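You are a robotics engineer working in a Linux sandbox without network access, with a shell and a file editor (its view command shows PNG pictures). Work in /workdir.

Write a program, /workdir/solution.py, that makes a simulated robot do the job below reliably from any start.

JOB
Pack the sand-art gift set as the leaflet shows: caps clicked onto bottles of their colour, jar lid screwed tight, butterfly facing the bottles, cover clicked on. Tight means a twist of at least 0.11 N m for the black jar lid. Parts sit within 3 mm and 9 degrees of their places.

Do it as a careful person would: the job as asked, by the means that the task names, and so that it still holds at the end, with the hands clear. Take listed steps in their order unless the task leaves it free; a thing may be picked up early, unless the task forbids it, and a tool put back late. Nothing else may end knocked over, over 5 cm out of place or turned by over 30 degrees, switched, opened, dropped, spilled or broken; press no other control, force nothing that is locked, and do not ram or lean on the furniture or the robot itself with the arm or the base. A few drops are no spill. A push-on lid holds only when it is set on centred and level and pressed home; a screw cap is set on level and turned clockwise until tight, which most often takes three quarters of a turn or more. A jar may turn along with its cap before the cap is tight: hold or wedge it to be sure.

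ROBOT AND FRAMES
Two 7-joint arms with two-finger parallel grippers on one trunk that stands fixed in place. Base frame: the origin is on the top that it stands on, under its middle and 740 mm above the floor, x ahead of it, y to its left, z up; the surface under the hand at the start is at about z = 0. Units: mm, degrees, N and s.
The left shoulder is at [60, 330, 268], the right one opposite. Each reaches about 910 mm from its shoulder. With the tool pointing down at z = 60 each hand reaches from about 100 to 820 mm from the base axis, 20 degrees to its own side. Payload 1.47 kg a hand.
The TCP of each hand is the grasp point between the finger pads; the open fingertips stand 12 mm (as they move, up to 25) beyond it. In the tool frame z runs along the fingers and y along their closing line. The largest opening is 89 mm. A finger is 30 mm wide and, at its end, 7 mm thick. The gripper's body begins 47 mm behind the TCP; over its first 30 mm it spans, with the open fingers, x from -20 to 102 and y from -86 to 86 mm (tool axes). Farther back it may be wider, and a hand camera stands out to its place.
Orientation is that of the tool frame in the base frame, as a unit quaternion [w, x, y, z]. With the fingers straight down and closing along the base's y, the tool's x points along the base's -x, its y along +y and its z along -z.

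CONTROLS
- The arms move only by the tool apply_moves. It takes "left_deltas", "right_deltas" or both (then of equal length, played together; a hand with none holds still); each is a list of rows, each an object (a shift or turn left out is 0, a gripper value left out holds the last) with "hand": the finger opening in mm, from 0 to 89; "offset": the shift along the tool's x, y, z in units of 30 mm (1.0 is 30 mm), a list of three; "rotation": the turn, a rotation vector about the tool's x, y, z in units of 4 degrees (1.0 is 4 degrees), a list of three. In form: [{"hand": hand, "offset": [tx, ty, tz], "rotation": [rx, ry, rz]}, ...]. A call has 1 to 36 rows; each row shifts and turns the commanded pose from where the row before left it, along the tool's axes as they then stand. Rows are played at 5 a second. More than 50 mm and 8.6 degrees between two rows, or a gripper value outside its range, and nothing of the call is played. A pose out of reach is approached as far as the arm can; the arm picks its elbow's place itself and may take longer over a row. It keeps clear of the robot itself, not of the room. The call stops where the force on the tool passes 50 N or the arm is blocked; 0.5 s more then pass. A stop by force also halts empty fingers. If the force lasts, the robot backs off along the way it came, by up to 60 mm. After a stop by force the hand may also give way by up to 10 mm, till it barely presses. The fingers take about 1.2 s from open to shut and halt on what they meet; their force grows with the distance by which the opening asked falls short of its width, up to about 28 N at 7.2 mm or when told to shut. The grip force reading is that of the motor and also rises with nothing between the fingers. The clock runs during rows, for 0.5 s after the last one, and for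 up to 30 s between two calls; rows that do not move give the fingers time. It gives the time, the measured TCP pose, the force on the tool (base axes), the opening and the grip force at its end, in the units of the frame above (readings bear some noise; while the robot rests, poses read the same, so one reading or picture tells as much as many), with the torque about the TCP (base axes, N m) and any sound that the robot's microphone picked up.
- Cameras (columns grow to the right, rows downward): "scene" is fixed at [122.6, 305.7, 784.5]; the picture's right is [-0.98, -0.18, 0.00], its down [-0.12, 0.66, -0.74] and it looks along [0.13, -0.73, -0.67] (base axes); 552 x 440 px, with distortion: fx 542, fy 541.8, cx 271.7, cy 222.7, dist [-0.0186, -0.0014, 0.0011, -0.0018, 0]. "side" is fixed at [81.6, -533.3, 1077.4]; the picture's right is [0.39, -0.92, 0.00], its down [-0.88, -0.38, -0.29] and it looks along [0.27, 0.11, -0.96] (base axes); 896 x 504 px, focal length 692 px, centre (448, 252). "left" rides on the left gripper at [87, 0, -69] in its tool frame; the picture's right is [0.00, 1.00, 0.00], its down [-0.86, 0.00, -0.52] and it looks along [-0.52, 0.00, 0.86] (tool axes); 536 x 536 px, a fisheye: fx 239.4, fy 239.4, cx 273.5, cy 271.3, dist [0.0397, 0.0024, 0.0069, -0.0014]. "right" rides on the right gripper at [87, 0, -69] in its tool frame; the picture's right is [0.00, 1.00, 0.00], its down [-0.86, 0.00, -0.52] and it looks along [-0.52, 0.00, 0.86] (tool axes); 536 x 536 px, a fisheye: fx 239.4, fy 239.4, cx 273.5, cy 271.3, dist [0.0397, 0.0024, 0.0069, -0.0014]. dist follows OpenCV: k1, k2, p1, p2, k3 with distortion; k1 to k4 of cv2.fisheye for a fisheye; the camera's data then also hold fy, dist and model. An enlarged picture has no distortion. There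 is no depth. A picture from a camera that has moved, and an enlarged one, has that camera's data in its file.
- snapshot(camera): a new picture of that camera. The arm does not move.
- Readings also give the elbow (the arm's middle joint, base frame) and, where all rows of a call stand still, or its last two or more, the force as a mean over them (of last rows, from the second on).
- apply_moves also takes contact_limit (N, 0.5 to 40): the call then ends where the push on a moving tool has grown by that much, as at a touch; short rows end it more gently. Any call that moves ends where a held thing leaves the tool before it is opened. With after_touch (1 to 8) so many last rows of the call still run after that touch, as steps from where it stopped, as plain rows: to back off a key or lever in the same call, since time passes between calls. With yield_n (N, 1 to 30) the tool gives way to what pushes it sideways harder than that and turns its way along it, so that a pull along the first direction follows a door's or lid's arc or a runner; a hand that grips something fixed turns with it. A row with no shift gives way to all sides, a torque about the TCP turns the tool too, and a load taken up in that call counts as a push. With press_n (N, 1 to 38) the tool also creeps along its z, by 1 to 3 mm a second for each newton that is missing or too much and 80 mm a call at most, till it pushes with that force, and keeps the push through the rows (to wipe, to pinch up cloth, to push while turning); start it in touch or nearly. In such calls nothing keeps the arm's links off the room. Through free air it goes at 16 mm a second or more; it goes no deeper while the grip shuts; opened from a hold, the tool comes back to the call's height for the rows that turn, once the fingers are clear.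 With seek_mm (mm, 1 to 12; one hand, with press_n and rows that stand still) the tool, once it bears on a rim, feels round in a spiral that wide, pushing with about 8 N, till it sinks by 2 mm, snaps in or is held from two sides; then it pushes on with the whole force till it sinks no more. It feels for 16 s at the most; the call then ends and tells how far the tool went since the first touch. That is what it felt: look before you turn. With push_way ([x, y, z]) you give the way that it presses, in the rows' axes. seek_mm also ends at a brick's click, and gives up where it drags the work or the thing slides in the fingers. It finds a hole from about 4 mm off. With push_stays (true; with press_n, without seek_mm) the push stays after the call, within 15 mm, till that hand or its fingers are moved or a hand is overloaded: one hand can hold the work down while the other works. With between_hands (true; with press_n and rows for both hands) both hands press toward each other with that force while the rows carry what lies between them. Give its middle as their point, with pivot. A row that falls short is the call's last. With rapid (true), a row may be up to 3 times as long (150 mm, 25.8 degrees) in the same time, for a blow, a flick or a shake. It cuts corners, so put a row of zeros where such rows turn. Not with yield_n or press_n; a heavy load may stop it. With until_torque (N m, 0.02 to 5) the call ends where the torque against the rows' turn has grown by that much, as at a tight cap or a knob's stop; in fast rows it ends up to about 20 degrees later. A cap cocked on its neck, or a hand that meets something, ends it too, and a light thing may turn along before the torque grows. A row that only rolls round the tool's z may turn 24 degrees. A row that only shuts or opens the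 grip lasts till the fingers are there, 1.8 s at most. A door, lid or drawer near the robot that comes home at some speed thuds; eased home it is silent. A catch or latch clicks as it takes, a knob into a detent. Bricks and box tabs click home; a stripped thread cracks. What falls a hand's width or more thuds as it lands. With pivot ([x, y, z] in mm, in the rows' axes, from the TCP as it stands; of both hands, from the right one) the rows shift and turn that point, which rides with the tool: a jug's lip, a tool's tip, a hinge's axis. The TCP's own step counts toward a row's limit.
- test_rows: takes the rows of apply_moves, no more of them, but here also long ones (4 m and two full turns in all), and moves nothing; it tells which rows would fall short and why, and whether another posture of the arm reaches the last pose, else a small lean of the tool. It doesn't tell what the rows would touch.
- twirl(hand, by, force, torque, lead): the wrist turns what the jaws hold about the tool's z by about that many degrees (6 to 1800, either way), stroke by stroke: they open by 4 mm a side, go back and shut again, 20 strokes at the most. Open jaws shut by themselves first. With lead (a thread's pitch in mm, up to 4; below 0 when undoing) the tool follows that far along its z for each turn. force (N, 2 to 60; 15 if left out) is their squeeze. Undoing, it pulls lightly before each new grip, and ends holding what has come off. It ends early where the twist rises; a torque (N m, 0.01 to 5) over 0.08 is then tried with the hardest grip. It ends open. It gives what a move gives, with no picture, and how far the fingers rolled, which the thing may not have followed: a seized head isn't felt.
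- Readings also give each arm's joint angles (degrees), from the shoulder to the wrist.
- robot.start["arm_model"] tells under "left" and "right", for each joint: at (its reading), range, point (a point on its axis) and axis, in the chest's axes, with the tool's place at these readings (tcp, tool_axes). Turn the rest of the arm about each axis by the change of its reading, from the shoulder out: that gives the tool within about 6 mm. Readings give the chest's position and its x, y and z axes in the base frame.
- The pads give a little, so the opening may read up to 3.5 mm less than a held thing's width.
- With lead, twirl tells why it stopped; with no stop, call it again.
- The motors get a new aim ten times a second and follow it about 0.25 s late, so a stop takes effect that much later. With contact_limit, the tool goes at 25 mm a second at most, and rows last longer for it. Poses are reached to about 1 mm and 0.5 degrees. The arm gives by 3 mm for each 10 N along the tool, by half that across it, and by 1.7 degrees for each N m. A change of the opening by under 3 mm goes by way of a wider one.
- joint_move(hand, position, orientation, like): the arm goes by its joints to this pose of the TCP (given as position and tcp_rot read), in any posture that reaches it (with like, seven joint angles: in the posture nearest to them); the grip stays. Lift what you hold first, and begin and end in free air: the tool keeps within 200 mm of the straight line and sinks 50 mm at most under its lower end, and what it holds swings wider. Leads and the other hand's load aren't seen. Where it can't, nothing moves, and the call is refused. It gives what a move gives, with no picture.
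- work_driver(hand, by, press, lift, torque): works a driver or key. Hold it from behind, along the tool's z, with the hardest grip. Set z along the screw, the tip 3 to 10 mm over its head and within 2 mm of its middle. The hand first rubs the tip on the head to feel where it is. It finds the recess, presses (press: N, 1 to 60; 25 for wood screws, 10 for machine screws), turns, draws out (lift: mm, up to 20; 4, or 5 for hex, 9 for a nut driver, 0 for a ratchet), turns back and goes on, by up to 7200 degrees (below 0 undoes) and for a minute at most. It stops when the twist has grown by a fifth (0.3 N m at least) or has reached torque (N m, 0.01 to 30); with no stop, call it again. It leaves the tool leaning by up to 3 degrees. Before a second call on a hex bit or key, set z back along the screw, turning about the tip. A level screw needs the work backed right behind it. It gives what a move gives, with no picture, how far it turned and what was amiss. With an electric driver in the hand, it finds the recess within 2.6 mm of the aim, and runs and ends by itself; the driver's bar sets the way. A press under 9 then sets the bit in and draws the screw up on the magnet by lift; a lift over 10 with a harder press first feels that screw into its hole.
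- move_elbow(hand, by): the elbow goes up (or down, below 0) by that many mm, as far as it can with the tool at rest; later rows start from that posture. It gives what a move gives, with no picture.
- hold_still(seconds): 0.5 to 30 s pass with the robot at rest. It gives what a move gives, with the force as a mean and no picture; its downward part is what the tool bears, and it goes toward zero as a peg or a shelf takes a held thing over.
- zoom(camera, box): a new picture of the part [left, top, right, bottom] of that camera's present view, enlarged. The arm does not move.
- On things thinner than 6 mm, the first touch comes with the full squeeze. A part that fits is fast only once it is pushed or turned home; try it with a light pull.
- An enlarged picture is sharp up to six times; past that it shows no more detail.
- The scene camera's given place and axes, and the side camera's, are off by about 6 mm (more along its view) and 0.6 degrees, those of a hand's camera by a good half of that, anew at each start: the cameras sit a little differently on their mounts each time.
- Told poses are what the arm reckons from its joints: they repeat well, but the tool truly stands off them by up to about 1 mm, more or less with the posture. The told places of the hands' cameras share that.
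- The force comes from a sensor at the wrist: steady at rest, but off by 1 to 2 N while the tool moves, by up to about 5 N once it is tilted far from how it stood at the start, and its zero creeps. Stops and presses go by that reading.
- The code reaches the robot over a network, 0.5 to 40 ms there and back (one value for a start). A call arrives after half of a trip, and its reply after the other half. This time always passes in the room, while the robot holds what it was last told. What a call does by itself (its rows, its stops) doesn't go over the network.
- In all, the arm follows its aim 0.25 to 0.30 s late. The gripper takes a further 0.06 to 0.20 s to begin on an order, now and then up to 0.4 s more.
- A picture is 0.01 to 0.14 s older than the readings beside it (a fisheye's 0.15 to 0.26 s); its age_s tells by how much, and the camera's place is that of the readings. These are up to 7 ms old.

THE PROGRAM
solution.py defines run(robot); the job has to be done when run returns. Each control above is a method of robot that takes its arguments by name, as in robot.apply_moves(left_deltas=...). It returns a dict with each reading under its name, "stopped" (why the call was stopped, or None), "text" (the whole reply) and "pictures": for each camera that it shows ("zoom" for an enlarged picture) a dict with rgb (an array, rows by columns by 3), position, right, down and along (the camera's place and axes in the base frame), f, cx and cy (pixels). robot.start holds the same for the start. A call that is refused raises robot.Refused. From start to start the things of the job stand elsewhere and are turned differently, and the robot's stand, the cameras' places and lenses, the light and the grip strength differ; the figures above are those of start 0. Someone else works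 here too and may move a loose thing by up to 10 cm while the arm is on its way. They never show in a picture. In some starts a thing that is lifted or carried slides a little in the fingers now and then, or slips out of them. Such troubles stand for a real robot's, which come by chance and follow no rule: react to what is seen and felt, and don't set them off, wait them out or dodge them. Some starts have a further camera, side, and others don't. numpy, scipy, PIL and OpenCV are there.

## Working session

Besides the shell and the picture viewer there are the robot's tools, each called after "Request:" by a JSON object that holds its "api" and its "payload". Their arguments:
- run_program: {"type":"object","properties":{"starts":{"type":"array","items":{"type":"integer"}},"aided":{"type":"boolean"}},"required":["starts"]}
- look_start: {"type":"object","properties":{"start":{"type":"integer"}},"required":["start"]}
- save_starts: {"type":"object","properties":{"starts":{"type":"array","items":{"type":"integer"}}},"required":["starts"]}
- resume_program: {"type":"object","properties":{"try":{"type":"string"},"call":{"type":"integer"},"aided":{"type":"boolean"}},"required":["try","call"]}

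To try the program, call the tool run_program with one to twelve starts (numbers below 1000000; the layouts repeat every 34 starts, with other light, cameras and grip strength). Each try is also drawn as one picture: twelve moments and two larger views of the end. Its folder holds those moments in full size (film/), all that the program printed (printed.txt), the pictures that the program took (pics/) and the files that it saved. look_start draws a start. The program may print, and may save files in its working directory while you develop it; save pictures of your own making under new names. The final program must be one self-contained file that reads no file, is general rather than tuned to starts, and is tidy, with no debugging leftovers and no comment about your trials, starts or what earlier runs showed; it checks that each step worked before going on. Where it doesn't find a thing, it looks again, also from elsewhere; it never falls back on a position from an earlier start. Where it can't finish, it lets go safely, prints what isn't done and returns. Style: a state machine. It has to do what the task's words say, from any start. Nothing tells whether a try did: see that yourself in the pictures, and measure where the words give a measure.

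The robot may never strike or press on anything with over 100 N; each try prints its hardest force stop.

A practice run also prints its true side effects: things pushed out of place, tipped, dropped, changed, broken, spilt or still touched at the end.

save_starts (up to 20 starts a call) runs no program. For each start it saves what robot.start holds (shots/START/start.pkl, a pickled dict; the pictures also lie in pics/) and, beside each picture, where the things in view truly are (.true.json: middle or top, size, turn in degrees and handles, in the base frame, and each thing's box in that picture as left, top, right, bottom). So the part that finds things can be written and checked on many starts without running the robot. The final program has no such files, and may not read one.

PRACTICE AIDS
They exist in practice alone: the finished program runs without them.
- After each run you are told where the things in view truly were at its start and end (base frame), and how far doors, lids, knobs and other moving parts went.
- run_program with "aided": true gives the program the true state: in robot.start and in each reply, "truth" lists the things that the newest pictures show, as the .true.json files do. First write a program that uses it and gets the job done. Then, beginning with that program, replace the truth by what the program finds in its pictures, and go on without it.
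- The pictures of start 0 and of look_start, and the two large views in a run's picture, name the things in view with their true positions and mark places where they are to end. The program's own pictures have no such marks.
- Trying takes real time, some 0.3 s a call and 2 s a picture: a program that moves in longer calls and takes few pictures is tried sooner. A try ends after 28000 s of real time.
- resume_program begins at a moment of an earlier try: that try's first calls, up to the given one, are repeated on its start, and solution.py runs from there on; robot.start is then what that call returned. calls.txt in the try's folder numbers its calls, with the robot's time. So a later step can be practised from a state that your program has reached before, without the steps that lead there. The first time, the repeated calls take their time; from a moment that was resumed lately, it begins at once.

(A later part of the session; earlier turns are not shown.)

```bash
cd /workdir && cat src/50_room.py src/60_planner.py src/65_world.py
```

```text
# ---------------------------------------------------------------- the work place, in the tray's frame

COLOURS = ["red", "yellow", "green", "blue", "pink"]
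MAT_TOP, TRAY_TOP, WELL_FLOOR = 12.2, 34.0, 18.0
MAT = ((-209, -321, 0), (98, 361, MAT_TOP))
WELLS = {colour: (20, 76 - 38 * i, 14.7) for i, colour in enumerate(COLOURS)}
WELLS.update(jar=(-40, 70, 19.7), funnel=(-40, 10, 7.1), tube=(-40, -38, 9.7), brush=(-40, -78, 7.1))
DOTS = [(-3, WELLS[colour][1], 5) for colour in COLOURS]
SLOT = ((49, -60), (63, 60))
RINGS = [(-145, -12.5, 13.5), (-145, 62.5, 17), (-145, 137.5, 15)]


class Room:
    """What stands fixed round the tray. The tray's frame lies under its middle, level with the table."""

    def __init__(self, tray):
        self.tray = tray
        self.table = Solid(tray, (-900, -1500, -300), (900, 1500, 0))
        self.mat = Solid(tray, *MAT)
        self.insert = Solid(tray, (-70, -100, 0), (70, 100, TRAY_TOP))
        self.brackets = Solid(tray, (-84, -114, 0), (84, 114, 24))
        self.rings = [Solid.cylinder(tray + tray.R @ (x, y, 0), r, 0, MAT_TOP + 17) for x, y, r in RINGS]
        self.holder = Solid(tray, (-159, 216, 0), (-131, 299, MAT_TOP + 20))
        self.leaflet = Solid(tray @ Pose((113, 0, 0), spin(1, 30)), (0, -196, 0), (70, 227, 320))
        self.bins = [Solid(tray, (-215, 388, 0), (-15, 700, 40)), Solid(tray, (-15, 455, 0), (200, 700, 40))]
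        self.walls = [Solid(tray, (-900, -900, -300), (900, -337, 2000)),
                      Solid(tray, (330, -900, -300), (900, 1500, 2000))]
        self.work_area = Solid(tray, (-330, -340, 0), (200, 400, 120))
        self.grounds = [self.table, self.mat]
        self.supports = [*self.grounds, self.insert]
        self.furniture = [self.insert, self.brackets, *self.rings, self.holder, self.leaflet,
                          *self.bins, *self.walls, *TRUNK]
        self.painted = ([("sticks", solid) for solid in (*self.rings, self.holder)]
                        + [(None, solid) for solid in (self.leaflet, *self.bins, *TRUNK)])

    def floor(self, points):
        """The height of the table, the mat or the tray under the points."""
        p = self.tray.local(points)[..., :2]
        on_mat, on_tray = np.all((p > MAT[0][:2]) & (p < MAT[1][:2]), -1), np.all(np.abs(p) < (70, 100), -1)
        return self.tray.p[2] + np.where(on_tray, TRAY_TOP, MAT_TOP * on_mat)


class TrayTop:
    """The holes and dots in the tray's top."""

    def edges(self, eye):
        circles = [circle((x, y, TRAY_TOP), r) for x, y, r in [*WELLS.values(), *DOTS]]
        return [np.vstack(part) for part in zip(*circles)]

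    def picture(self, points):
        x, y = points[..., 0], points[..., 1]
        bright = (np.abs(x) < 70) & (np.abs(y) < 100)
        bright &= ~np.all((points[..., :2] > SLOT[0]) & (points[..., :2] < SLOT[1]), -1)
        for well in WELLS.values():
            bright &= np.hypot(x - well[0], y - well[1]) > well[2]
        return cv2.GaussianBlur(bright.astype(np.float32), (0, 0), 1)


def level_grid(low, high, z, step):
    xs, ys = (np.arange(low[k], high[k] + step / 2, step) for k in (0, 1))
    return np.stack(np.broadcast_arrays(xs[:, None], ys, z), -1)


def spot_tray(view):
    """How well the tray's top matches in this view, and where."""
    grid, patch = level_grid((150, -700), (700, 200), TRAY_TOP, 2), level_grid((-76, -106), (76, 106), 0, 2)
    grey = np.log(view.colours(view.project(grid)).mean(-1) + 10)
    found = []
    for yaw in range(-12, 13, 4):
        match = cv2.matchTemplate(grey, TrayTop().picture(patch @ spin(2, yaw)), cv2.TM_CCOEFF_NORMED)
        i, j = np.unravel_index(np.argmax(match), match.shape)
        middle = grid[i + len(patch) // 2, j + patch.shape[1] // 2]
        found.append((match[i, j], Pose(middle * [1, 1, 0], spin(2, yaw))))
    return max(found, key=lambda pair: pair[0])


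def calibrate(views, tray):
    """The camera's mounting error, the tray's place and the share of edges found, from views of the tray."""
    def shifted(x):
        return Pose(tray.p + x[6:9], spin(2, x[9]) @ tray.R)

    def place(x, view):
        return view.pose @ camera_on(view.tool, x[:6]).inverse() @ shifted(x)

    x, share = fit_edges(views, TrayTop(), place, [5, 5, 8, 0.6, 0.6, 0.6, 20, 20, 0.15, 4], reach=10, rounds=7)
    return x[:6], shifted(x), share
# ---------------------------------------------------------------- choosing how to take and put a part

SPARE_OPENINGS, GROUND_GAP, SIDE_GAP, MOST_LEAN = (10.0, 5.0), 1.2, 2.0, 72
MOST_COST = 750
READY = np.array([0, -20, 0, 140, 0, 70, 0])
Station = namedtuple("Station", "part tool opening lift posture cost")  # the posture is that of the lifted tool
Move = namedtuple("Move", "hold take put cost seats", defaults=[False])


def load_balls(shape, in_hand):
    return np.column_stack([in_hand.at(shape.balls[:, :3]), shape.balls[:, 3]])


@lru_cache(maxsize=None)
def hand_sweep(width, opening):
    """Balls that cover the hand both at this opening and shut on a part of this width."""
    return np.unique(np.vstack([hand_balls(width), hand_balls(opening)]), axis=0)


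class Site:
    """The poses in which a part may be taken or put, and what each would cost with a given hold.

    With a pinch, the open fingers must also be seen to clear the part's own solids.
    """

    def __init__(self, arm, shape, poses, grounds, solids, costs=0.0, spare=SPARE_OPENINGS[0], own_solids=()):
        self.arm, self.shape, self.poses, self.grounds, self.solids = arm, shape, poses, grounds, solids
        self.p, self.R = np.array([o.p for o in poses]), np.array([o.R for o in poses])
        self.costs, self.spare, self.own_solids, self.reach_costs = costs, spare, own_solids, {}

    def rough_costs(self, holds):
        """For each hold and pose, what the tool's lean costs; infinite where a fingertip would be in the table."""
        lean = np.degrees(np.arccos(np.clip(-np.array([hold.pose.R[2] for hold in holds]) @ self.R[:, 2].T, -1, 1)))
        corners = np.array([hold.pose.local([(x, y, fingertip(hold.width)) for x in (-15, 15)
                                             for y in (-hold.width / 2, hold.width / 2)]) for hold in holds])
        lowest = self.p[:, 2] + np.min(corners @ self.R[:, 2].T, 1)
        return np.where((lean < MOST_LEAN) & (lowest > GROUND_GAP), 0.3 * lean + 0.004 * lean ** 2 + self.costs, np.inf)

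    def hand_costs(self, hold, rough):
        """The cost of each pose for the hand alone; infinite where it has no room."""
        opening, costs = hold.width + self.spare, rough.copy()
        swept, opened = hand_sweep(hold.width, opening), hand_sweep(opening, opening)
        for balls, solids, least, wanted in ((swept, self.grounds, GROUND_GAP, 3.0), (swept, self.solids, SIDE_GAP, 8.0),
                                             (opened, self.own_solids, GROUND_GAP, 2.5)):
            left = np.isfinite(costs)
            if left.any() and solids:
                centres = self.p[left, None] + hold.pose.local(balls[:, :3]) @ self.R[left].transpose(0, 2, 1)
                gap = clearance(centres, balls[:, 3], solids, wanted)
                costs[left] += np.where(gap > least, 3 * (wanted - gap), np.inf)
        return costs

    def station(self, hold, i):
        """Where the arm stands to take or put the part in pose i."""
        tool, solids = self.poses[i] @ hold.pose.inverse(), self.grounds + self.solids
        loaded = Space(self.arm, solids, hold.width + self.spare, load_balls(self.shape, hold.pose))
        bare = Space(self.arm, solids + self.shape.solids(self.poses[i]), hold.width + self.spare)
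        lifts = np.arange(40.0, 165.0, 10.0)
        raised = [tool + lift * UP for lift in lifts]
        gaps = np.minimum(np.minimum(loaded.hand_gap(raised), bare.hand_gap(raised)), TRAVEL_MARGIN + 2)
        lift = lifts[np.argmax(gaps > gaps.max() - 1)]
        posture, cost = bare.best_posture(tool + lift * UP, READY, [tool + lift / 2 * UP, tool])
        return Station(self.poses[i], tool, hold.width + self.spare, lift, posture, cost + 2 * np.clip(cost - 60, 0, 50))

    def best_station(self, hold):
        i = self.cheapest(hold, self.hand_costs(hold, self.rough_costs([hold])[0]), MOST_COST)[1]
        station = None if i is None else self.station(hold, i)
        return station if station and station.posture is not None else None

    def cheapest(self, hold, costs, bound):
        """The cost and the number of the best pose, the arm's posture counted in."""
        best = (bound, None)
        for i in np.argsort(costs)[:24]:
            if costs[i] + 8 >= best[0]:
                break
            key = (i, *np.round(hold.pose.R.ravel(), 2), *np.round(hold.pose.p / 20))
            if key not in self.reach_costs:
                self.reach_costs[key] = self.station(hold, i).cost
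            best = min(best, (costs[i] + self.reach_costs[key], i), key=lambda pair: pair[0])
        return best


def best_move(holds, source, target):
    """The best way to take a part at one site and put it at another; None if there is none."""
    takes, puts = source.rough_costs(holds), target.rough_costs(holds)
    bounds = np.array([hold.cost for hold in holds]) + takes.min(1) + puts.min(1)
    best = Move(None, None, None, MOST_COST)
    for k in np.argsort(bounds):
        hold = holds[k]
        if bounds[k] + 30 >= best.cost:
            break
        take = source.hand_costs(hold, takes[k])
        put = target.hand_costs(hold, puts[k]) if np.isfinite(take).any() else take
        if hold.cost + take.min() + put.min() + 30 >= best.cost:
            continue
        take_cost, i = source.cheapest(hold, take, best.cost - hold.cost - put.min() - 15)
        put_cost, j = (np.inf, None) if i is None else target.cheapest(hold, put, best.cost - hold.cost - take_cost)
        if j is not None:
            stations = source.station(hold, i), target.station(hold, j)
            if all(station.posture is not None for station in stations):
                best = Move(hold, *stations, hold.cost + take_cost + put_cost)
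    return best if best.hold else None


def resting(shape, spot, R):
    """The pose in which the shape, so turned, touches the ground with its middle over the spot."""
    return Pose(spot - (R @ shape.middle) * [1, 1, 0] - np.min(shape.outline @ R[2]) * UP, R)


def free_spots(room, solids, near, count=6):
    """Roomy places on the mat or the table, and a cost for each."""
    grid = room.tray.at(level_grid((-300, -270), (70, 340), 0, 15)).reshape(-1, 3)
    grid[:, 2] = room.floor(grid)
    level = np.ptp(room.floor(grid[:, None] + 34 * heading(np.arange(0, 360, 45))), axis=1) == 0
    room_left = clearance(grid[:, None] + 10 * UP, 0, solids, 75.0)
    from_arm = np.linalg.norm((grid - SHOULDERS["right"])[:, :2], axis=1)
    headroom = clearance(grid[:, None] + np.outer((200, 300), UP), 0, solids, 170.0)
    cost = (0.8 * (75 - room_left) + 0.3 * (170 - headroom) + 0.4 * np.maximum(230 - from_arm, 0)
            + 0.04 * np.linalg.norm(grid - near, axis=1))
    cost[~level | (room_left < 38)] = np.inf
    spots = []
    while len(spots) < count and np.isfinite(cost).any():
        spots.append((grid[np.argmin(cost)], cost.min()))
        cost[np.linalg.norm(grid - spots[-1][0], axis=1) < 45] = np.inf
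    return spots
# ---------------------------------------------------------------- what is known of the parts


class Part:
    """A piece of the set. Its seat is a pose in the tray's frame, or in that of the part it goes on."""

    def __init__(self, name, shape, paint, seat, host=None):
        self.name, self.shape, self.paint, self.seat, self.host = name, shape, paint, Pose(seat), host
        self.packed = self.fastened = self.staged = False
        self.tries, self.not_at = 0, []
        self.move_to(None)

    def move_to(self, pose, exact=False):
        self.pose, self.exact, self.solids = pose, exact, self.shape.solids(pose) if pose else []

    @property
    def middle(self):
        return self.pose.at(self.shape.middle)

    @property
    def may_seat(self):
        return self.host is None or self.host.packed


def gift_set():
    """The parts in the leaflet's order."""
    def well(name, z=WELL_FLOOR):
        return (*WELLS[name][:2], z)

    bottles = [Part(f"{colour} bottle", BOTTLE, colour, well(colour)) for colour in COLOURS]
    caps = [Part(f"{host.paint} cap", CAP, host.paint, (0, 0, 44), host) for host in bottles]
    jar = Part("jar", JAR, "gold", well("jar"))
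    return [*bottles, *caps, jar, Part("lid", LID, "black", (0, 0, 34), jar),
            Part("funnel", FUNNEL, "orange", well("funnel", TRAY_TOP - 14)),
            Part("tube", TUBE, "sticks", well("tube")), Part("brush", BRUSH, "teal", well("brush")),
            Part("card", CARD, "lime", (56, 0, WELL_FLOOR)), Part("cover", COVER, "purple", (0, 0, WELL_FLOOR))]


class World:
    """The room, the parts and the arms, and the moves that the working arm can make among them."""

    def __init__(self, room, parts, arm, idle_arm):
        self.room, self.parts, self.arm, self.idle_arm = room, parts, arm, idle_arm
        self.unknown = [room.work_area]

    def obstacles(self, *ignored):
        """What stands on the ground, and the places where anything may be till a survey tells."""
        parts = [solid for part in self.parts if part not in ignored for solid in part.solids]
        return self.room.furniture + parts + self.unknown + self.idle_arm.solids()

    def space(self, carried=None, hold=None):
        load = load_balls(carried.shape, hold.pose) if hold else ()
        return Space(self.arm, self.room.grounds + self.obstacles(carried), self.arm.width, load)

    def go_to(self, posture, carried=None, hold=None):
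        self.arm.travel(posture, self.space(carried, hold), self.room.tray.at((-80, 20, 260)))

    def seat(self, part):
        frame = self.room.tray if part.host is None else Pose(part.host.pose.p, self.room.tray.R)
        return frame @ part.seat

    def off_seat(self, part):
        """How far a part is from its seat: sideways, upward and in degrees."""
        seat = self.seat(part)
        shift = part.pose.p - seat.p
        turned = min(np.linalg.norm(turn_of(part.pose.R @ twin.R.T)) for twin in part.shape.twins(seat, 2))
        return np.linalg.norm(shift[:2]), shift[2], turned

    def source(self, part, spare, own_solids=()):
        return Site(self.arm, part.shape, part.shape.twins(part.pose, 1.5 * spare), self.room.supports,
                    self.obstacles(part), spare=spare, own_solids=own_solids)

    def home(self, part):
        grounds = self.room.grounds + (part.host.solids if part.host else [])
        return Site(self.arm, part.shape, part.shape.twins(self.seat(part)), grounds,
                    self.obstacles(part, part.host))

    def stage(self, part, tilt, roll_step=180):
        """Roomy places to leave the part at this tilt; if lying, then handy to be stood up."""
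        solids, poses, costs = self.obstacles(part), [], []
        space = Space(self.arm, self.room.grounds + solids, 40)
        for (spot, cost), yaw in product(free_spots(self.room, solids, part.pose.p), range(0, 360, 30)):
            pose = resting(part.shape, spot, spin(2, yaw) @ spin(1, tilt))
            poses += part.shape.twins(pose, roll_step) if tilt else [pose]
            if tilt > 45:
                righting = Pose(spot + 45 * UP, tool_axes(yaw, 55))
                cost += min(space.best_posture(righting, READY)[1], 100)
                cost += 5 * max(15 - space.hand_gap([righting])[0], 0)
            costs += [cost] * (len(poses) - len(costs))
        if not poses:
            raise Trouble(f"no room to put the {part.name} down")
        return Site(self.arm, part.shape, poses, self.room.grounds, solids, np.array(costs) - min(costs))

    def best_from(self, source, part):
        """The best move from the source: to the part's seat, or to where it is easier to take."""
        shape, tilt = part.shape, part.pose.tilt
        holds = [hold for hold in shape.holds if shape.can_seat(hold)]
        best = best_move(holds, source, self.home(part)) if part.host is None or tilt < 10 else None
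        best, least = (best._replace(seats=True), best.cost) if best else (None, np.inf)
        goals = [(50, 0)] + [(80, shape.lean)] * (tilt > shape.lean > 0)
        goals += [(150 if rest > tilt - 15 else 100, rest) for rest in shape.rests[1:] if rest < tilt + 15]
        for extra, goal in goals:
            extra += 300 * (part.staged and abs(goal - tilt) < 15)
            move = best_move(shape.holds, source, self.stage(part, goal)) if least > extra + 80 else None
            if move and move.cost + extra < least:
                best, least = move, move.cost + extra
        return best

    def rescue(self, part):
        """A move that pinches a part to get it out of a tight corner."""
        tilt = min(part.shape.rests, key=lambda rest: abs(rest - part.pose.tilt))
        swept = [solid for depth in (0, 6, 12) for solid in part.shape.solids(part.pose + -depth * UP)]
        return best_move(part.shape.pinches, self.source(part, 8.0, swept), self.stage(part, tilt, 30))

    def plan(self, part):
        """The best move for the part. Where there is none, the fingers and the arm make do with less room."""
        for self.arm.self_margin in SELF_MARGINS:
            moves = (self.best_from(self.source(part, spare), part) for spare in SPARE_OPENINGS)
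            move = next(filter(None, moves), None)
            if isinstance(part.shape, Turned) and (move is None or move.hold.cost >= POOR_HOLD):
                move = min(filter(None, (move, self.rescue(part))), key=lambda move: move.cost, default=None)
            if move:
                return move
        return None

    def doubtful(self, part, move):
        """A part whose place is known only roughly, and which the move passes narrowly or which may bar it."""
        for other in self.parts:
            if other is not part and other.pose and not other.exact:
                if move is None:
                    if other.solids[-1].distance(part.middle) < 80:
                        return other
                    continue
                tools = [station.tool + lift * UP for station in (move.take, move.put) for lift in (0, 20, 40)]
                if Space(self.arm, other.solids, move.take.opening).hand_gap(tools).min() < 11:
                    return other
        return None

    def plan_put(self, part, hold, may_seat):
        """The rest of a move for a part that is in the hand already."""
        if may_seat and part.shape.can_seat(hold):
            station = self.home(part).best_station(hold)
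            if station:
                return Move(hold, None, station, station.cost, True)
        for tilt in part.shape.rests:
            station = self.stage(part, tilt, 30).best_station(hold)
            if station:
                return Move(hold, None, station, station.cost, False)
        raise Trouble(f"no way to put the {part.name} down")

    def viewpoint(self, target, eyes, costs):
        """The best posture in which the arm's camera looks at the target from one of the eyes."""
        space, rolls = self.space(), np.arange(0, 360, 20)
        tools = [tool_for_view(eye, target, roll) for eye in eyes for roll in rolls]
        costs = np.repeat(costs, len(rolls)) + 0.5 * angle_between([tool.axis for tool in tools], -UP)
        gaps = space.hand_gap(tools)
        costs = np.where(gaps > TRAVEL_MARGIN + 4, costs + np.maximum(35 - gaps, 0), np.inf)
        best, least = None, np.inf
        for i in np.argsort(costs):
            if costs[i] + 12 >= least:
                break
            posture, cost = space.best_posture(tools[i], self.arm.q)
            if cost + costs[i] < least:
                best, least = posture, cost + costs[i]
        if best is None:
            raise Trouble("no place to look from")
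        return best

    def look_from(self, target, eyes, costs):
        for _ in range(3):
            try:
                self.go_to(self.viewpoint(target, eyes, costs))
                return self.arm.rest()
            except NoWay:
                self.arm.shunned.append(self.arm.goal)
        raise Trouble("no way to a place to look from")

    def close_views(self, part, count):
        """Enlarged views of the part from sides that differ."""
        shape, middle = part.shape, part.middle
        bearings, slopes = np.array(list(product(range(0, 360, 30), (20, 32, 44)))).T
        eyes = middle + (150 + shape.size) * (spin(2, bearings) @ spin(1, slopes))[..., 2]
        points, solids = part.pose.at(shape.skin.points[::5]), self.obstacles(part)
        costs = np.array([-200 * in_sight(eye, points, solids).mean() for eye in eyes]) - 1.5 * slopes
        views = []
        for _ in range(count):
            self.look_from(middle, eyes, costs)
            views.append(self.arm.zoom(middle, shape.size + 24))
            costs += 3 * np.maximum(55 - angle_between(eyes - middle, views[-1].pose.p - middle), 0)
        return views


def tool_for_view(eye, target, roll):
    """The tool's pose in which the camera sees the target from the eye, a little above the fingers."""
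    along = unit(target - eye)
    down = unit(heading(roll) - along * (heading(roll) @ along))
    return Pose(eye, np.column_stack([np.cross(down, along), down, along]) @ spin(0, -15)) @ CAMERA_MOUNT.inverse()
```

```bash
cd /workdir && cat src/80_job.py; cat dev/r4.py dev/ck.py dev/log.py dev/pics.py
```

```text
# ---------------------------------------------------------------- the job

State = Enum("State", "FIND_TRAY CALIBRATE SURVEY CHOOSE AUDIT INSPECT PLAN APPROACH TAKE CARRY SET_DOWN INSERT "
                      "CLICK RELEASE SCREW CHECK RECOVER FINISH DONE")
PARKED = np.array([-45, -10, 0, 110, 0, 80, -135.0])
MOST_TRIES, MOST_TROUBLES = 10, 8
ENTRY_DEPTH = {CAP: 9, LID: 8}  # how far a part goes down over its host; the others go into the tray
LOOSE_HEIGHT = {CAP: 3, LID: 4, COVER: 3}  # how far it stands above its seat till it is fastened
CLICK_FORCES = {CAP: (14, 19), COVER: (14, 22, 30, 38)}
TIGHTENING_TWISTS = (0.19, 0.19, 0.19, 0.17, 0.16, 0.15, 0.14)
FROM_ABOVE = Hold(Pose((0, 0, fingertip(40.4) + 1.5), DOWN).inverse(), 40.4, 0)


class Job:
    """The state machine. Each state is a method that does one step, checks it and names the next state."""

    def __init__(self, robot):
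        self.robot, self.arm, self.idle_arm = robot, Arm(robot, "right"), Arm(robot, "left")
        self.parts, self.world, self.scout = gift_set(), None, None
        self.part = self.move = self.hold = None
        self.state, self.troubles, self.audited = State.FIND_TRAY, 0, False

    def run(self):
        while self.state is not State.DONE:
            note("state", self.part, None, state=self.state.name)
            try:
                self.state = getattr(self, self.state.name.lower())()
            except (Trouble, self.robot.Refused) as trouble:
                print(f"{self.state.name}, {self.part.name if self.part else 'start'}: {trouble}")
                self.troubles += 1
                self.state = (State.DONE if self.state is State.FINISH else
                              State.RECOVER if self.troubles < MOST_TROUBLES else State.FINISH)
        left = [part.name for part in self.parts if not part.packed]
        print("Not done: " + ", ".join(left) if left else "The gift set is packed.")

    # ---- getting to know the place

    def find_tray(self):
        views = [self.arm.first_view, self.idle_arm.first_view]
        for shift in (-120, -120, 360, None):
            score, tray = max(map(spot_tray, views), key=lambda pair: pair[0])
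            note("tray", None, tray, score=score)
            if score > 0.45:
                self.world = World(Room(tray), self.parts, self.arm, self.idle_arm)
                self.scout = Scout(self.world)
                return State.CALIBRATE
            if shift:
                self.idle_arm.line(self.idle_arm.aim + shift * Y, contact_limit=8)
                self.idle_arm.rest()
                views = [self.idle_arm.snapshot()]
        print("The tray is nowhere to be seen.")
        return State.DONE

    def calibrate(self):
        """Parks the idle arm, and measures the tray's place and how the camera sits on the working hand."""
        World(self.world.room, self.parts, self.idle_arm, self.arm).go_to(PARKED)
        self.arm.grip(0)
        views = self.scout.tray_views(TRAY_LOOKOUTS)
        mount_error, tray, share = calibrate(views, spot_tray(views[1])[1])
        note("calibrated", None, tray, share=share, error=mount_error)
        if share < 0.4:
            raise Trouble("the tray's holes do not show clearly")
        self.arm.mount_error, self.world.room = mount_error, Room(tray)
        return State.SURVEY

    def survey(self):
        self.arm.grip(0)
        for _ in range(3):
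            self.scout.survey()
            note("survey", None, None, parts=self.parts)
            if all(part.pose for part in self.parts):
                break
        return State.CHOOSE

    def choose(self):
        part = next((part for part in self.parts if not part.packed), None)
        if part is not self.part:
            self.part, self.troubles, self.arm.shunned = part, 0, []
        if part is None or part.tries >= MOST_TRIES:
            return State.FINISH
        if part.pose is None:
            raise Trouble("not found")
        return State.AUDIT if part.shape is COVER and not self.audited else State.INSPECT

    def audit(self):
        """Makes sure that everything is still in its place before the cover goes on."""
        missing = self.scout.gone([part for part in self.parts if part.packed], self.scout.tray_views(TRAY_LOOKOUTS[:3]))
        for part in missing:
            part.packed = False
        self.audited = True
        return State.CHOOSE

    # ---- taking a part

    def inspect(self):
        part = self.part
        part.tries += 1
        if not self.scout.inspect(part):
            raise Trouble("not where it was seen")
        sideways, above, turned = self.world.off_seat(part)
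        if part.fastened and part.shape in CLICK_FORCES and sideways < 8 and above < 8:
            return self.packed()
        if sideways < 2.5 and turned < 7 and above < LOOSE_HEIGHT.get(part.shape, 0) + 2.5:
            if part.shape not in LOOSE_HEIGHT or part.fastened and above < 1.5:
                return self.packed()
            if part.shape is LID:
                return State.SCREW
        return State.PLAN

    def plan(self):
        """Chooses a move, and looks closely at the parts that the hand will pass narrowly."""
        for _ in self.parts:
            self.move = self.world.plan(self.part)
            doubtful = self.world.doubtful(self.part, self.move)
            note("plan", self.part, None, move=self.move, doubtful=doubtful and doubtful.name)
            if doubtful is None:
                break
            if not self.scout.inspect(doubtful):
                raise Trouble(f"the {doubtful.name} is not where it was seen")
        if self.move is None:
            raise Trouble("no way to take it")
        return State.APPROACH

    def approach(self):
        """Goes to just above the part, and makes sure that it and its neighbours have not been moved."""
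        part, take = self.part, self.move.take
        self.arm.grip(take.opening)
        self.world.go_to(take.posture)
        pose = self.scout.refit(part, SLIGHTLY)
        if pose is None:
            raise Trouble("no longer there")
        near = [other for other in self.parts if other.pose and other is not part and not other.packed
                and np.linalg.norm(other.middle - part.middle) < 220]
        for other in self.scout.gone(near, [self.arm.snapshot()]) if near and self.troubles < 3 else ():
            raise Trouble(f"the {other.name} is no longer there")
        self.move = self.move._replace(take=take._replace(tool=pose @ part.pose.inverse() @ take.tool))
        part.move_to(pose, exact=True)
        return State.TAKE

    def take(self):
        take = self.move.take
        self.grasp(take.tool, self.move.hold)
        self.hold = self.move.hold
        self.arm.line(take.tool + take.lift * UP, 12)
        self.check_hold()
        return State.CARRY

    def grasp(self, tool, hold):
        self.arm.place(tool + 36 * UP)
        if self.arm.lower(tool, 7, step=5) > 2.5:
            raise Trouble("the fingers met something on their way down")
        self.arm.grip(0)
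        self.arm.rest()
        note("grasp", self.part, tool @ hold.pose, width=self.arm.width, wanted=hold.width, force=self.arm.force)
        if not -4 < self.arm.width - hold.width < 3 or self.arm.width < 2:
            self.arm.grip(hold.width + SPARE_OPENINGS[1])
            raise Trouble("the fingers did not close on it")

    def is_held(self):
        return self.hold is not None and self.arm.width > max(self.hold.width - 5, 2)

    def check_hold(self):
        self.arm.rest()
        if not self.is_held():
            raise Trouble("it slipped out of the fingers")

    # ---- putting it down

    def look_at_hold(self):
        """Measures how the part sits in the fingers, in a view that also shows what is below it."""
        self.check_hold()
        middle = (self.arm.pose @ self.hold.pose).at(self.part.shape.middle)
        view = self.arm.zoom(middle - 10 * UP, self.part.shape.size + 28)
        self.hold = self.scout.in_hand(self.part, self.hold, view)
        return view

    def put_pose(self):
        return self.move.put.part @ self.hold.pose.inverse()

    def carry(self):
        self.world.go_to(self.move.put.posture, self.part, self.hold)
        self.look_at_hold()
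        change = self.move.put.tool.inverse() @ self.put_pose()
        if np.linalg.norm(change.p) > 5 or np.linalg.norm(turn_of(change.R)) > 5:
            print(f"The {self.part.name} has slid in the fingers.")
            self.move = self.world.plan_put(self.part, self.hold, self.move.seats)
            return State.CARRY
        return State.INSERT if self.move.seats else State.SET_DOWN

    def set_down(self):
        part, tool = self.part, self.put_pose()
        self.arm.place(tool + 20 * UP)
        if self.arm.lower(tool + -5 * UP, 3, step=2) > 17:
            self.world.unknown.append(Solid.cylinder(Pose(self.move.put.part.p * [1, 1, 0]), 15, 0, 25))
            raise Trouble("something is in the way")
        pose = self.move.put.part
        if pose.tilt <= part.shape.lean + 1:
            pose = Pose(np.append(pose.p[:2], self.world.room.floor(pose.p)), shortest_turn(pose.axis, UP) @ pose.R)
        part.move_to(pose)
        part.staged = True
        return State.RELEASE

    def insert(self):
        """Lines the part up just above its seat and lowers it in; feels for the way in if it bears on the rim."""
        part, arm = self.part, self.arm
        depth = ENTRY_DEPTH.get(part.shape, TRAY_TOP - WELL_FLOOR)
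        hover = (depth + 7) * UP
        arm.place(self.put_pose() + hover)
        view = self.look_at_hold()
        tool = self.put_pose() + self.scout.seat_shift(part, self.hold, view)
        arm.place(tool + hover)
        arm.tare()
        allowed = LOOSE_HEIGHT.get(part.shape, 1) + 2.5
        short = arm.lower(tool + -4 * UP, 6, step=2.5) - 4
        note("insert", part, arm.pose @ self.hold.pose, short=short, force=arm.force - arm.free_force, sounds=arm.sounds)
        if short > allowed and not arm.heard_click():
            arm.press(10, seek_mm=4)
            short = arm.pose.p[2] - tool.p[2]
            note("seek", part, arm.pose @ self.hold.pose, short=short, text=arm.stopped)
            arm.ease()
        self.check_hold()
        if short > max(allowed, depth - 7) and not arm.heard_click():
            raise Trouble("it does not go in")
        part.move_to(self.move.put.part + LOOSE_HEIGHT[LID] * (part.shape is LID) * UP, exact=True)
        return State.CLICK if part.shape in CLICK_FORCES else State.RELEASE

    def click(self):
        """Presses a cap or the cover home, harder till it is heard to click."""
        for force in CLICK_FORCES[self.part.shape]:
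            self.arm.press(force)
            note("click", self.part, self.arm.pose @ self.hold.pose, force=self.arm.force - self.arm.free_force, sounds=self.arm.sounds)
            self.part.fastened = self.arm.heard_click()
            if self.part.fastened:
                break
        self.arm.ease()
        return State.RELEASE

    def release(self):
        self.let_go(self.move.put)
        if not self.move.seats:
            return State.CHOOSE
        return State.SCREW if self.part.shape is LID else State.CHECK

    def let_go(self, station):
        self.arm.grip(station.opening)
        self.hold = None
        if self.arm.width < station.opening - 3:
            self.arm.rest()
        if not self.arm.line(self.arm.aim + station.lift * UP, 15):
            raise Trouble("the hand does not come free")

    def screw(self):
        """Turns the lid on in strokes. The hand presses down all the while, so that the jar stays still."""
        lid, arm = self.part, self.arm
        station = self.world.home(lid).best_station(FROM_ABOVE)
        if station is None:
            raise Trouble("no room to turn it")
        arm.grip(station.opening)
        self.world.go_to(station.posture)
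        pose = self.scout.refit(lid, SLIGHTLY)
        if pose is None:
            raise Trouble("it is not on the jar")
        arm.tare()
        grip = Pose(pose.p, spin(2, arm.q[6] + 75) @ station.part.R) @ FROM_ABOVE.pose.inverse()
        self.grasp(grip, FROM_ABOVE)
        lowest = self.world.seat(lid).p[2] - pose.p[2]
        for strokes in range(6):
            if self.stroke(grip + max(-1.2 * strokes, lowest) * UP, 10, 0.07, 10):
                break
        force = 19
        for twist in TIGHTENING_TWISTS:
            lid.fastened = self.stroke(grip + lowest * UP, force, twist, 4)
            if lid.fastened:
                break
            force += 2 if arm.pose.p[2] > grip.p[2] + lowest - 5 else -3
        lid.move_to(self.world.seat(lid), exact=True)
        self.let_go(station)
        return State.CHECK

    def stroke(self, grip, force, twist, speed):
        """Takes the lid anew and turns it. Tells whether the twist was reached, with the fingers still on it."""
        arm = self.arm
        if np.linalg.norm(turn_of(grip.R.T @ arm.pose.R)) + np.linalg.norm(grip.p - arm.pose.p) > 2:
            arm.grip(FROM_ABOVE.width + SPARE_OPENINGS[0])
            arm.aim = arm.pose
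            arm.line(grip)
            arm.grip(0)
        arm.press(force, [{}] * 3 + [{"rotation": [0, 0, speed / 4]}] * 15, until_torque=twist)
        reached = "torque" in str(arm.stopped) and arm.pose.p[2] > grip.p[2] - 13
        note("stroke", None, None, press=force, until=twist, turned=turn_of(grip.R.T @ arm.pose.R)[2], twist=arm.torque[2], force=arm.force, dz=arm.pose.p - grip.p, q7=arm.q[6], reached=reached)
        arm.ease()
        return reached

    def check(self):
        """Looks whether the part sits at its seat. In doubt, it is inspected from all sides."""
        part = self.part
        pose = self.scout.refit(part, IN_SEAT)
        if pose is None or pose is part.pose or part.shape in LOOSE_HEIGHT and not part.fastened:
            return State.INSPECT
        part.move_to(pose, exact=True)
        sideways, above, turned = self.world.off_seat(part)
        return self.packed() if sideways < 2.2 and abs(above) < 1.5 and turned < 6 else State.INSPECT

    def packed(self):
        part = self.part
        part.move_to(self.world.seat(part), exact=True)
        part.packed = True
        note("packed", part, part.pose)
        return State.CHOOSE

    # ---- when something goes wrong, and the end

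    def recover(self):
        """Backs away upward. What is still in the hand is put down, and then everything is looked at again."""
        self.arm.shunned.append(self.arm.goal)
        if self.world.room.floor(self.arm.pose.p) + 150 > self.arm.pose.p[2]:
            self.arm.line(self.arm.aim + 45 * UP, 8, contact_limit=10)
        if self.is_held():
            self.move = self.world.plan_put(self.part, self.hold, False)
            return State.CARRY
        self.hold = None
        return State.SURVEY if self.arm.mount_error.any() else State.CALIBRATE

    def finish(self):
        """Lets go of whatever is in the hand, low down, and takes the hand clear."""
        if self.is_held():
            self.arm.lower(self.arm.aim + -self.arm.aim.p[2] * UP, 4)
            self.arm.grip(self.hold.width + SPARE_OPENINGS[0])
            self.arm.line(self.arm.aim + 60 * UP)
        self.scout.go_to_lookout(*LOOKOUTS[3])
        return State.DONE


def run(robot):
    Job(robot).run()
from ck import *
import sol
def mk(top,bot='own'): return Turned([(0, 0, bot), (0, 20.2, "own"), (11.3, 20.2, "own"), (12, 19.5, top), (12, 0, "")], band=(0, 11.5, 40.4), rests=(0, 90, 180), grooves=[(0, 16.5)], lean=30, steepest=20)
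S=[mk('own'),mk('gloss')]
for run in sorted(glob.glob('/workdir/runs/033*')):
    run=run.split('/')[-1]; D=load3(run); room=Room(D['pose'])
    for i,s in enumerate(D['shots']):
        t=s['T'].get('lid')
        if t and s['tag'] in('INSPECT lid','APPROACH lid','SCREW lid','CHECK lid') and s['v'].bend is None and t['tilt']<3:
            pose=Pose(np.array(t['centre'])-[0,0,6.5])+np.array([1,-1,0.5]); o=f"{run[-3:]} {i} {s['tag'][:5]}"
            for sh in S:
                p,e=fit_pose([s['v']],sh,pose,IN_SEAT if 0 else (1.5,1.5,0.3,.5,.5,2),[],3.5)
                m=Finder(Part('lid',sh,'black',(0,0,0)),[Evidence(s['v'],D['white'])],[],room)
                o+=f"  | {(p.at(sh.middle)-t['centre']).round(1)} e{e:.2f} p{m.match(p).share:.2f} off{m.match(p+np.array([45,0,0])).share:.2f}"
            print(o)
"""load a Job checkpoint offline"""
from lib import *
import io,sol,time
class In(pickle.Unpickler):
    def persistent_load(s,n):
        if n=='SPY': return s.robot
        return s.view if n=='view' else State[n[6:]] if n.startswith('state ') else getattr(sol,n)
_D={}
def saved(run):
    if run not in _D: _D[run]=pickle.load(open(glob.glob(f'/workdir/runs/{run}*')[0]+'/saved.pkl','rb'))
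    return _D[run]
def job(run,n,robot=None):
    D=saved(run); u=In(io.BytesIO(D['ck'][n])); u.view=View(*D['lens']); u.robot=robot
    return u.load()
import pickle, time, traceback
np.set_printoptions(precision=2,suppress=True,linewidth=200)
SHOTS=[]; LOG=open('log.txt','w'); SPY=None; T0=time.process_time()
def key(n):
    w=n.split(); return w[0]+' '+w[-1] if w[-1] in('bottle','cap') else 'card' if 'card' in n else w[-1]
class Spy:
    def __init__(s,robot): s.robot=robot; s.truth={}; s.n=0; s.pics=0; s.state=''; s.note(robot.start)
    def note(s,r):
        for t in r.get('truth') or []: s.truth[key(t['name'])]=dict(t,at=s.n)
        if 'right_position' in r: s.last=r
    def __getattr__(s,n):
        a=getattr(s.robot,n)
        if n in('start','Refused'): return a
        def f(**k):
            s.n+=1
            try: r=a(**k)
            except s.robot.Refused as e: s.n-=REFUSED_UNCOUNTED; log(f'    !! {n} refused: {e}'); raise
            s.note(r)
            if r.get('heard'): log(f'    !! heard {r["heard"]} in {n}')
            if r.get('stopped') and 'changed by as much' not in r['stopped']: log(f'    !! {n} stopped: {r["stopped"][:260]}')
            if n in('zoom','snapshot'):
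                c=k['camera']; s.pics+=1; pic=dict(list(r['pictures'].values())[0]); pic['rgb']=cv2.imencode('.png',pic['rgb'])[1]
                SHOTS.append(dict(tag=s.state,n=s.n,pic=pic,p=s.last[c+'_position'],width=s.last[c+'_gripper_width'],truth=r.get('truth')))
            return r
        return f
def log(s): LOG.write(s+'\n'); LOG.flush()
def fmt(v):
    if isinstance(v,(float,np.floating)): return f'{v:.2f}'
    if isinstance(v,Move): return f"c{v.cost:.0f} h{v.hold.cost:.0f} w{v.hold.width:.0f} p{angle_between(v.hold.pose.axis,-UP):.0f} t{angle_between(v.take.tool.axis,-UP):.0f}/{angle_between(v.put.tool.axis,-UP):.0f} r{v.take.cost:.0f}/{v.put.cost:.0f} lift{v.take.lift:.0f}/{v.put.lift:.0f} open{v.take.opening:.0f} {'seat' if v.seats else 'stage%.0f'%v.put.part.tilt+str((v.put.part.p-JOB.world.room.tray.p).round())}"
    return str(v)
def versus(part,pose):
    t=SPY.truth.get(part.name)
    if not t: return ''
    c=pose.at(part.shape.middle if part.shape is not COVER else (0,0,51.5))
    return f" err{(c-t['centre']).round(1)} tilt {pose.tilt:.0f}/{t['tilt']}"+('' if SPY.n-t['at']<2 else ' (old)')
def note(tag,part,pose,**k):
    if tag=='state':
        checkpoint(); SPY.state=k['state']+' '+(part.name if part else ''); log(f"[{SPY.n} p{SPY.pics} t{SPY.last['time_s']:.0f} cpu{time.process_time()-T0:.0f}] {SPY.state}"); return
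    if tag=='survey':
        for p in k['parts']:
            if not p.packed: log(f'    {p.name} '+(f'{(p.middle-JOB.world.room.tray.p).round()}'+versus(p,p.pose) if p.pose else 'NOT FOUND'))
        return
    s=f'  {tag}'+(f' {part.name}' if part and not SPY.state.endswith(part.name) else '')
    if pose: s+=versus(part,pose) or f' {pose.p.round(1)} tilt {pose.tilt:.0f}' if part else f' {pose.p} {turn_of(pose.R)}'
    log(s+' '+' '.join(f'{a}={fmt(v)}' for a,v in k.items()))
_print=print
def print(*a): _print(*a); log('>>> '+' '.join(map(str,a)))
import io
REFUSED_UNCOUNTED=1; RESUME=None; PROBE=None; CK={}
SINGLES='BOTTLE CAP JAR LID FUNNEL TUBE BRUSH CARD COVER'.split()
class Out(pickle.Pickler):
    def persistent_id(s,o):
        if o is SPY: return 'SPY'
        if isinstance(o,View): return 'view'
        if isinstance(o,State): return 'state '+o.name
        if isinstance(o,type) and globals().get(o.__name__) is o and o.__module__==Job.__module__: return o.__name__
        if isinstance(o,(Turned,Slab)): return next(n for n in SINGLES if globals()[n] is o)
class In(pickle.Unpickler):
    def persistent_load(s,n): return s.view if n=='view' else State[n[6:]] if n.startswith('state ') else globals()[n]
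def checkpoint():
    b=io.BytesIO(); Out(b).dump(JOB); CK[SPY.n]=b.getvalue()
def restored(run,n):
    import glob
    D=pickle.load(open(glob.glob(f'/workdir/runs/{run}*')[0]+'/saved.pkl','rb')); u=In(io.BytesIO(D['ck'][n])); u.view=D['lens']=View(*D['lens']); SPY.n=n
    global LENS; LENS=None
    return u.load()
def run(robot):
    global SPY,JOB
    SPY=Spy(robot); JOB=restored(*RESUME) if RESUME else Job(SPY)
    lens=JOB.arm.first_view; cam=camera_on(lens.tool,np.zeros(6)).R
    lens=(dict(rgb=lens.rgb.astype(np.uint8),right=cam[:,0],down=cam[:,1],along=cam[:,2],f=lens.focal[0],fy=lens.focal[1],cx=lens.centre[0],cy=lens.centre[1],dist=lens.bend,model='fisheye'),lens.tool.p,89,np.zeros(6))
    try: PROBE(JOB) if PROBE else JOB.run()
    except Exception: log(traceback.format_exc()); raise
    finally:
        w=JOB.world
        pickle.dump(dict(shots=SHOTS,ck=CK,lens=lens,e=JOB.arm.mount_error,tray=(w.room.tray.p,w.room.tray.R),white=JOB.scout.white,poses={p.name:(p.pose.p,p.pose.R,p.packed) for p in JOB.parts if p.pose}),open('saved.pkl','wb'))
from lib import *
# usage: pics.py run size cols idx...
D=load3(sys.argv[1]); size=int(sys.argv[2]); ims=[]
for a in sys.argv[4:]:
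    idx=[int(a)] if a.lstrip('-').isdigit() else [i for i,s in enumerate(D['shots']) if s['tag'].startswith(a)]
    for i in idx: s=D['shots'][i]; ims.append(label(bgr(s['v']),f"{i} n{s['n']} {s['tag']}",size))
save(ims,int(sys.argv[3])); print(D['white'])
```

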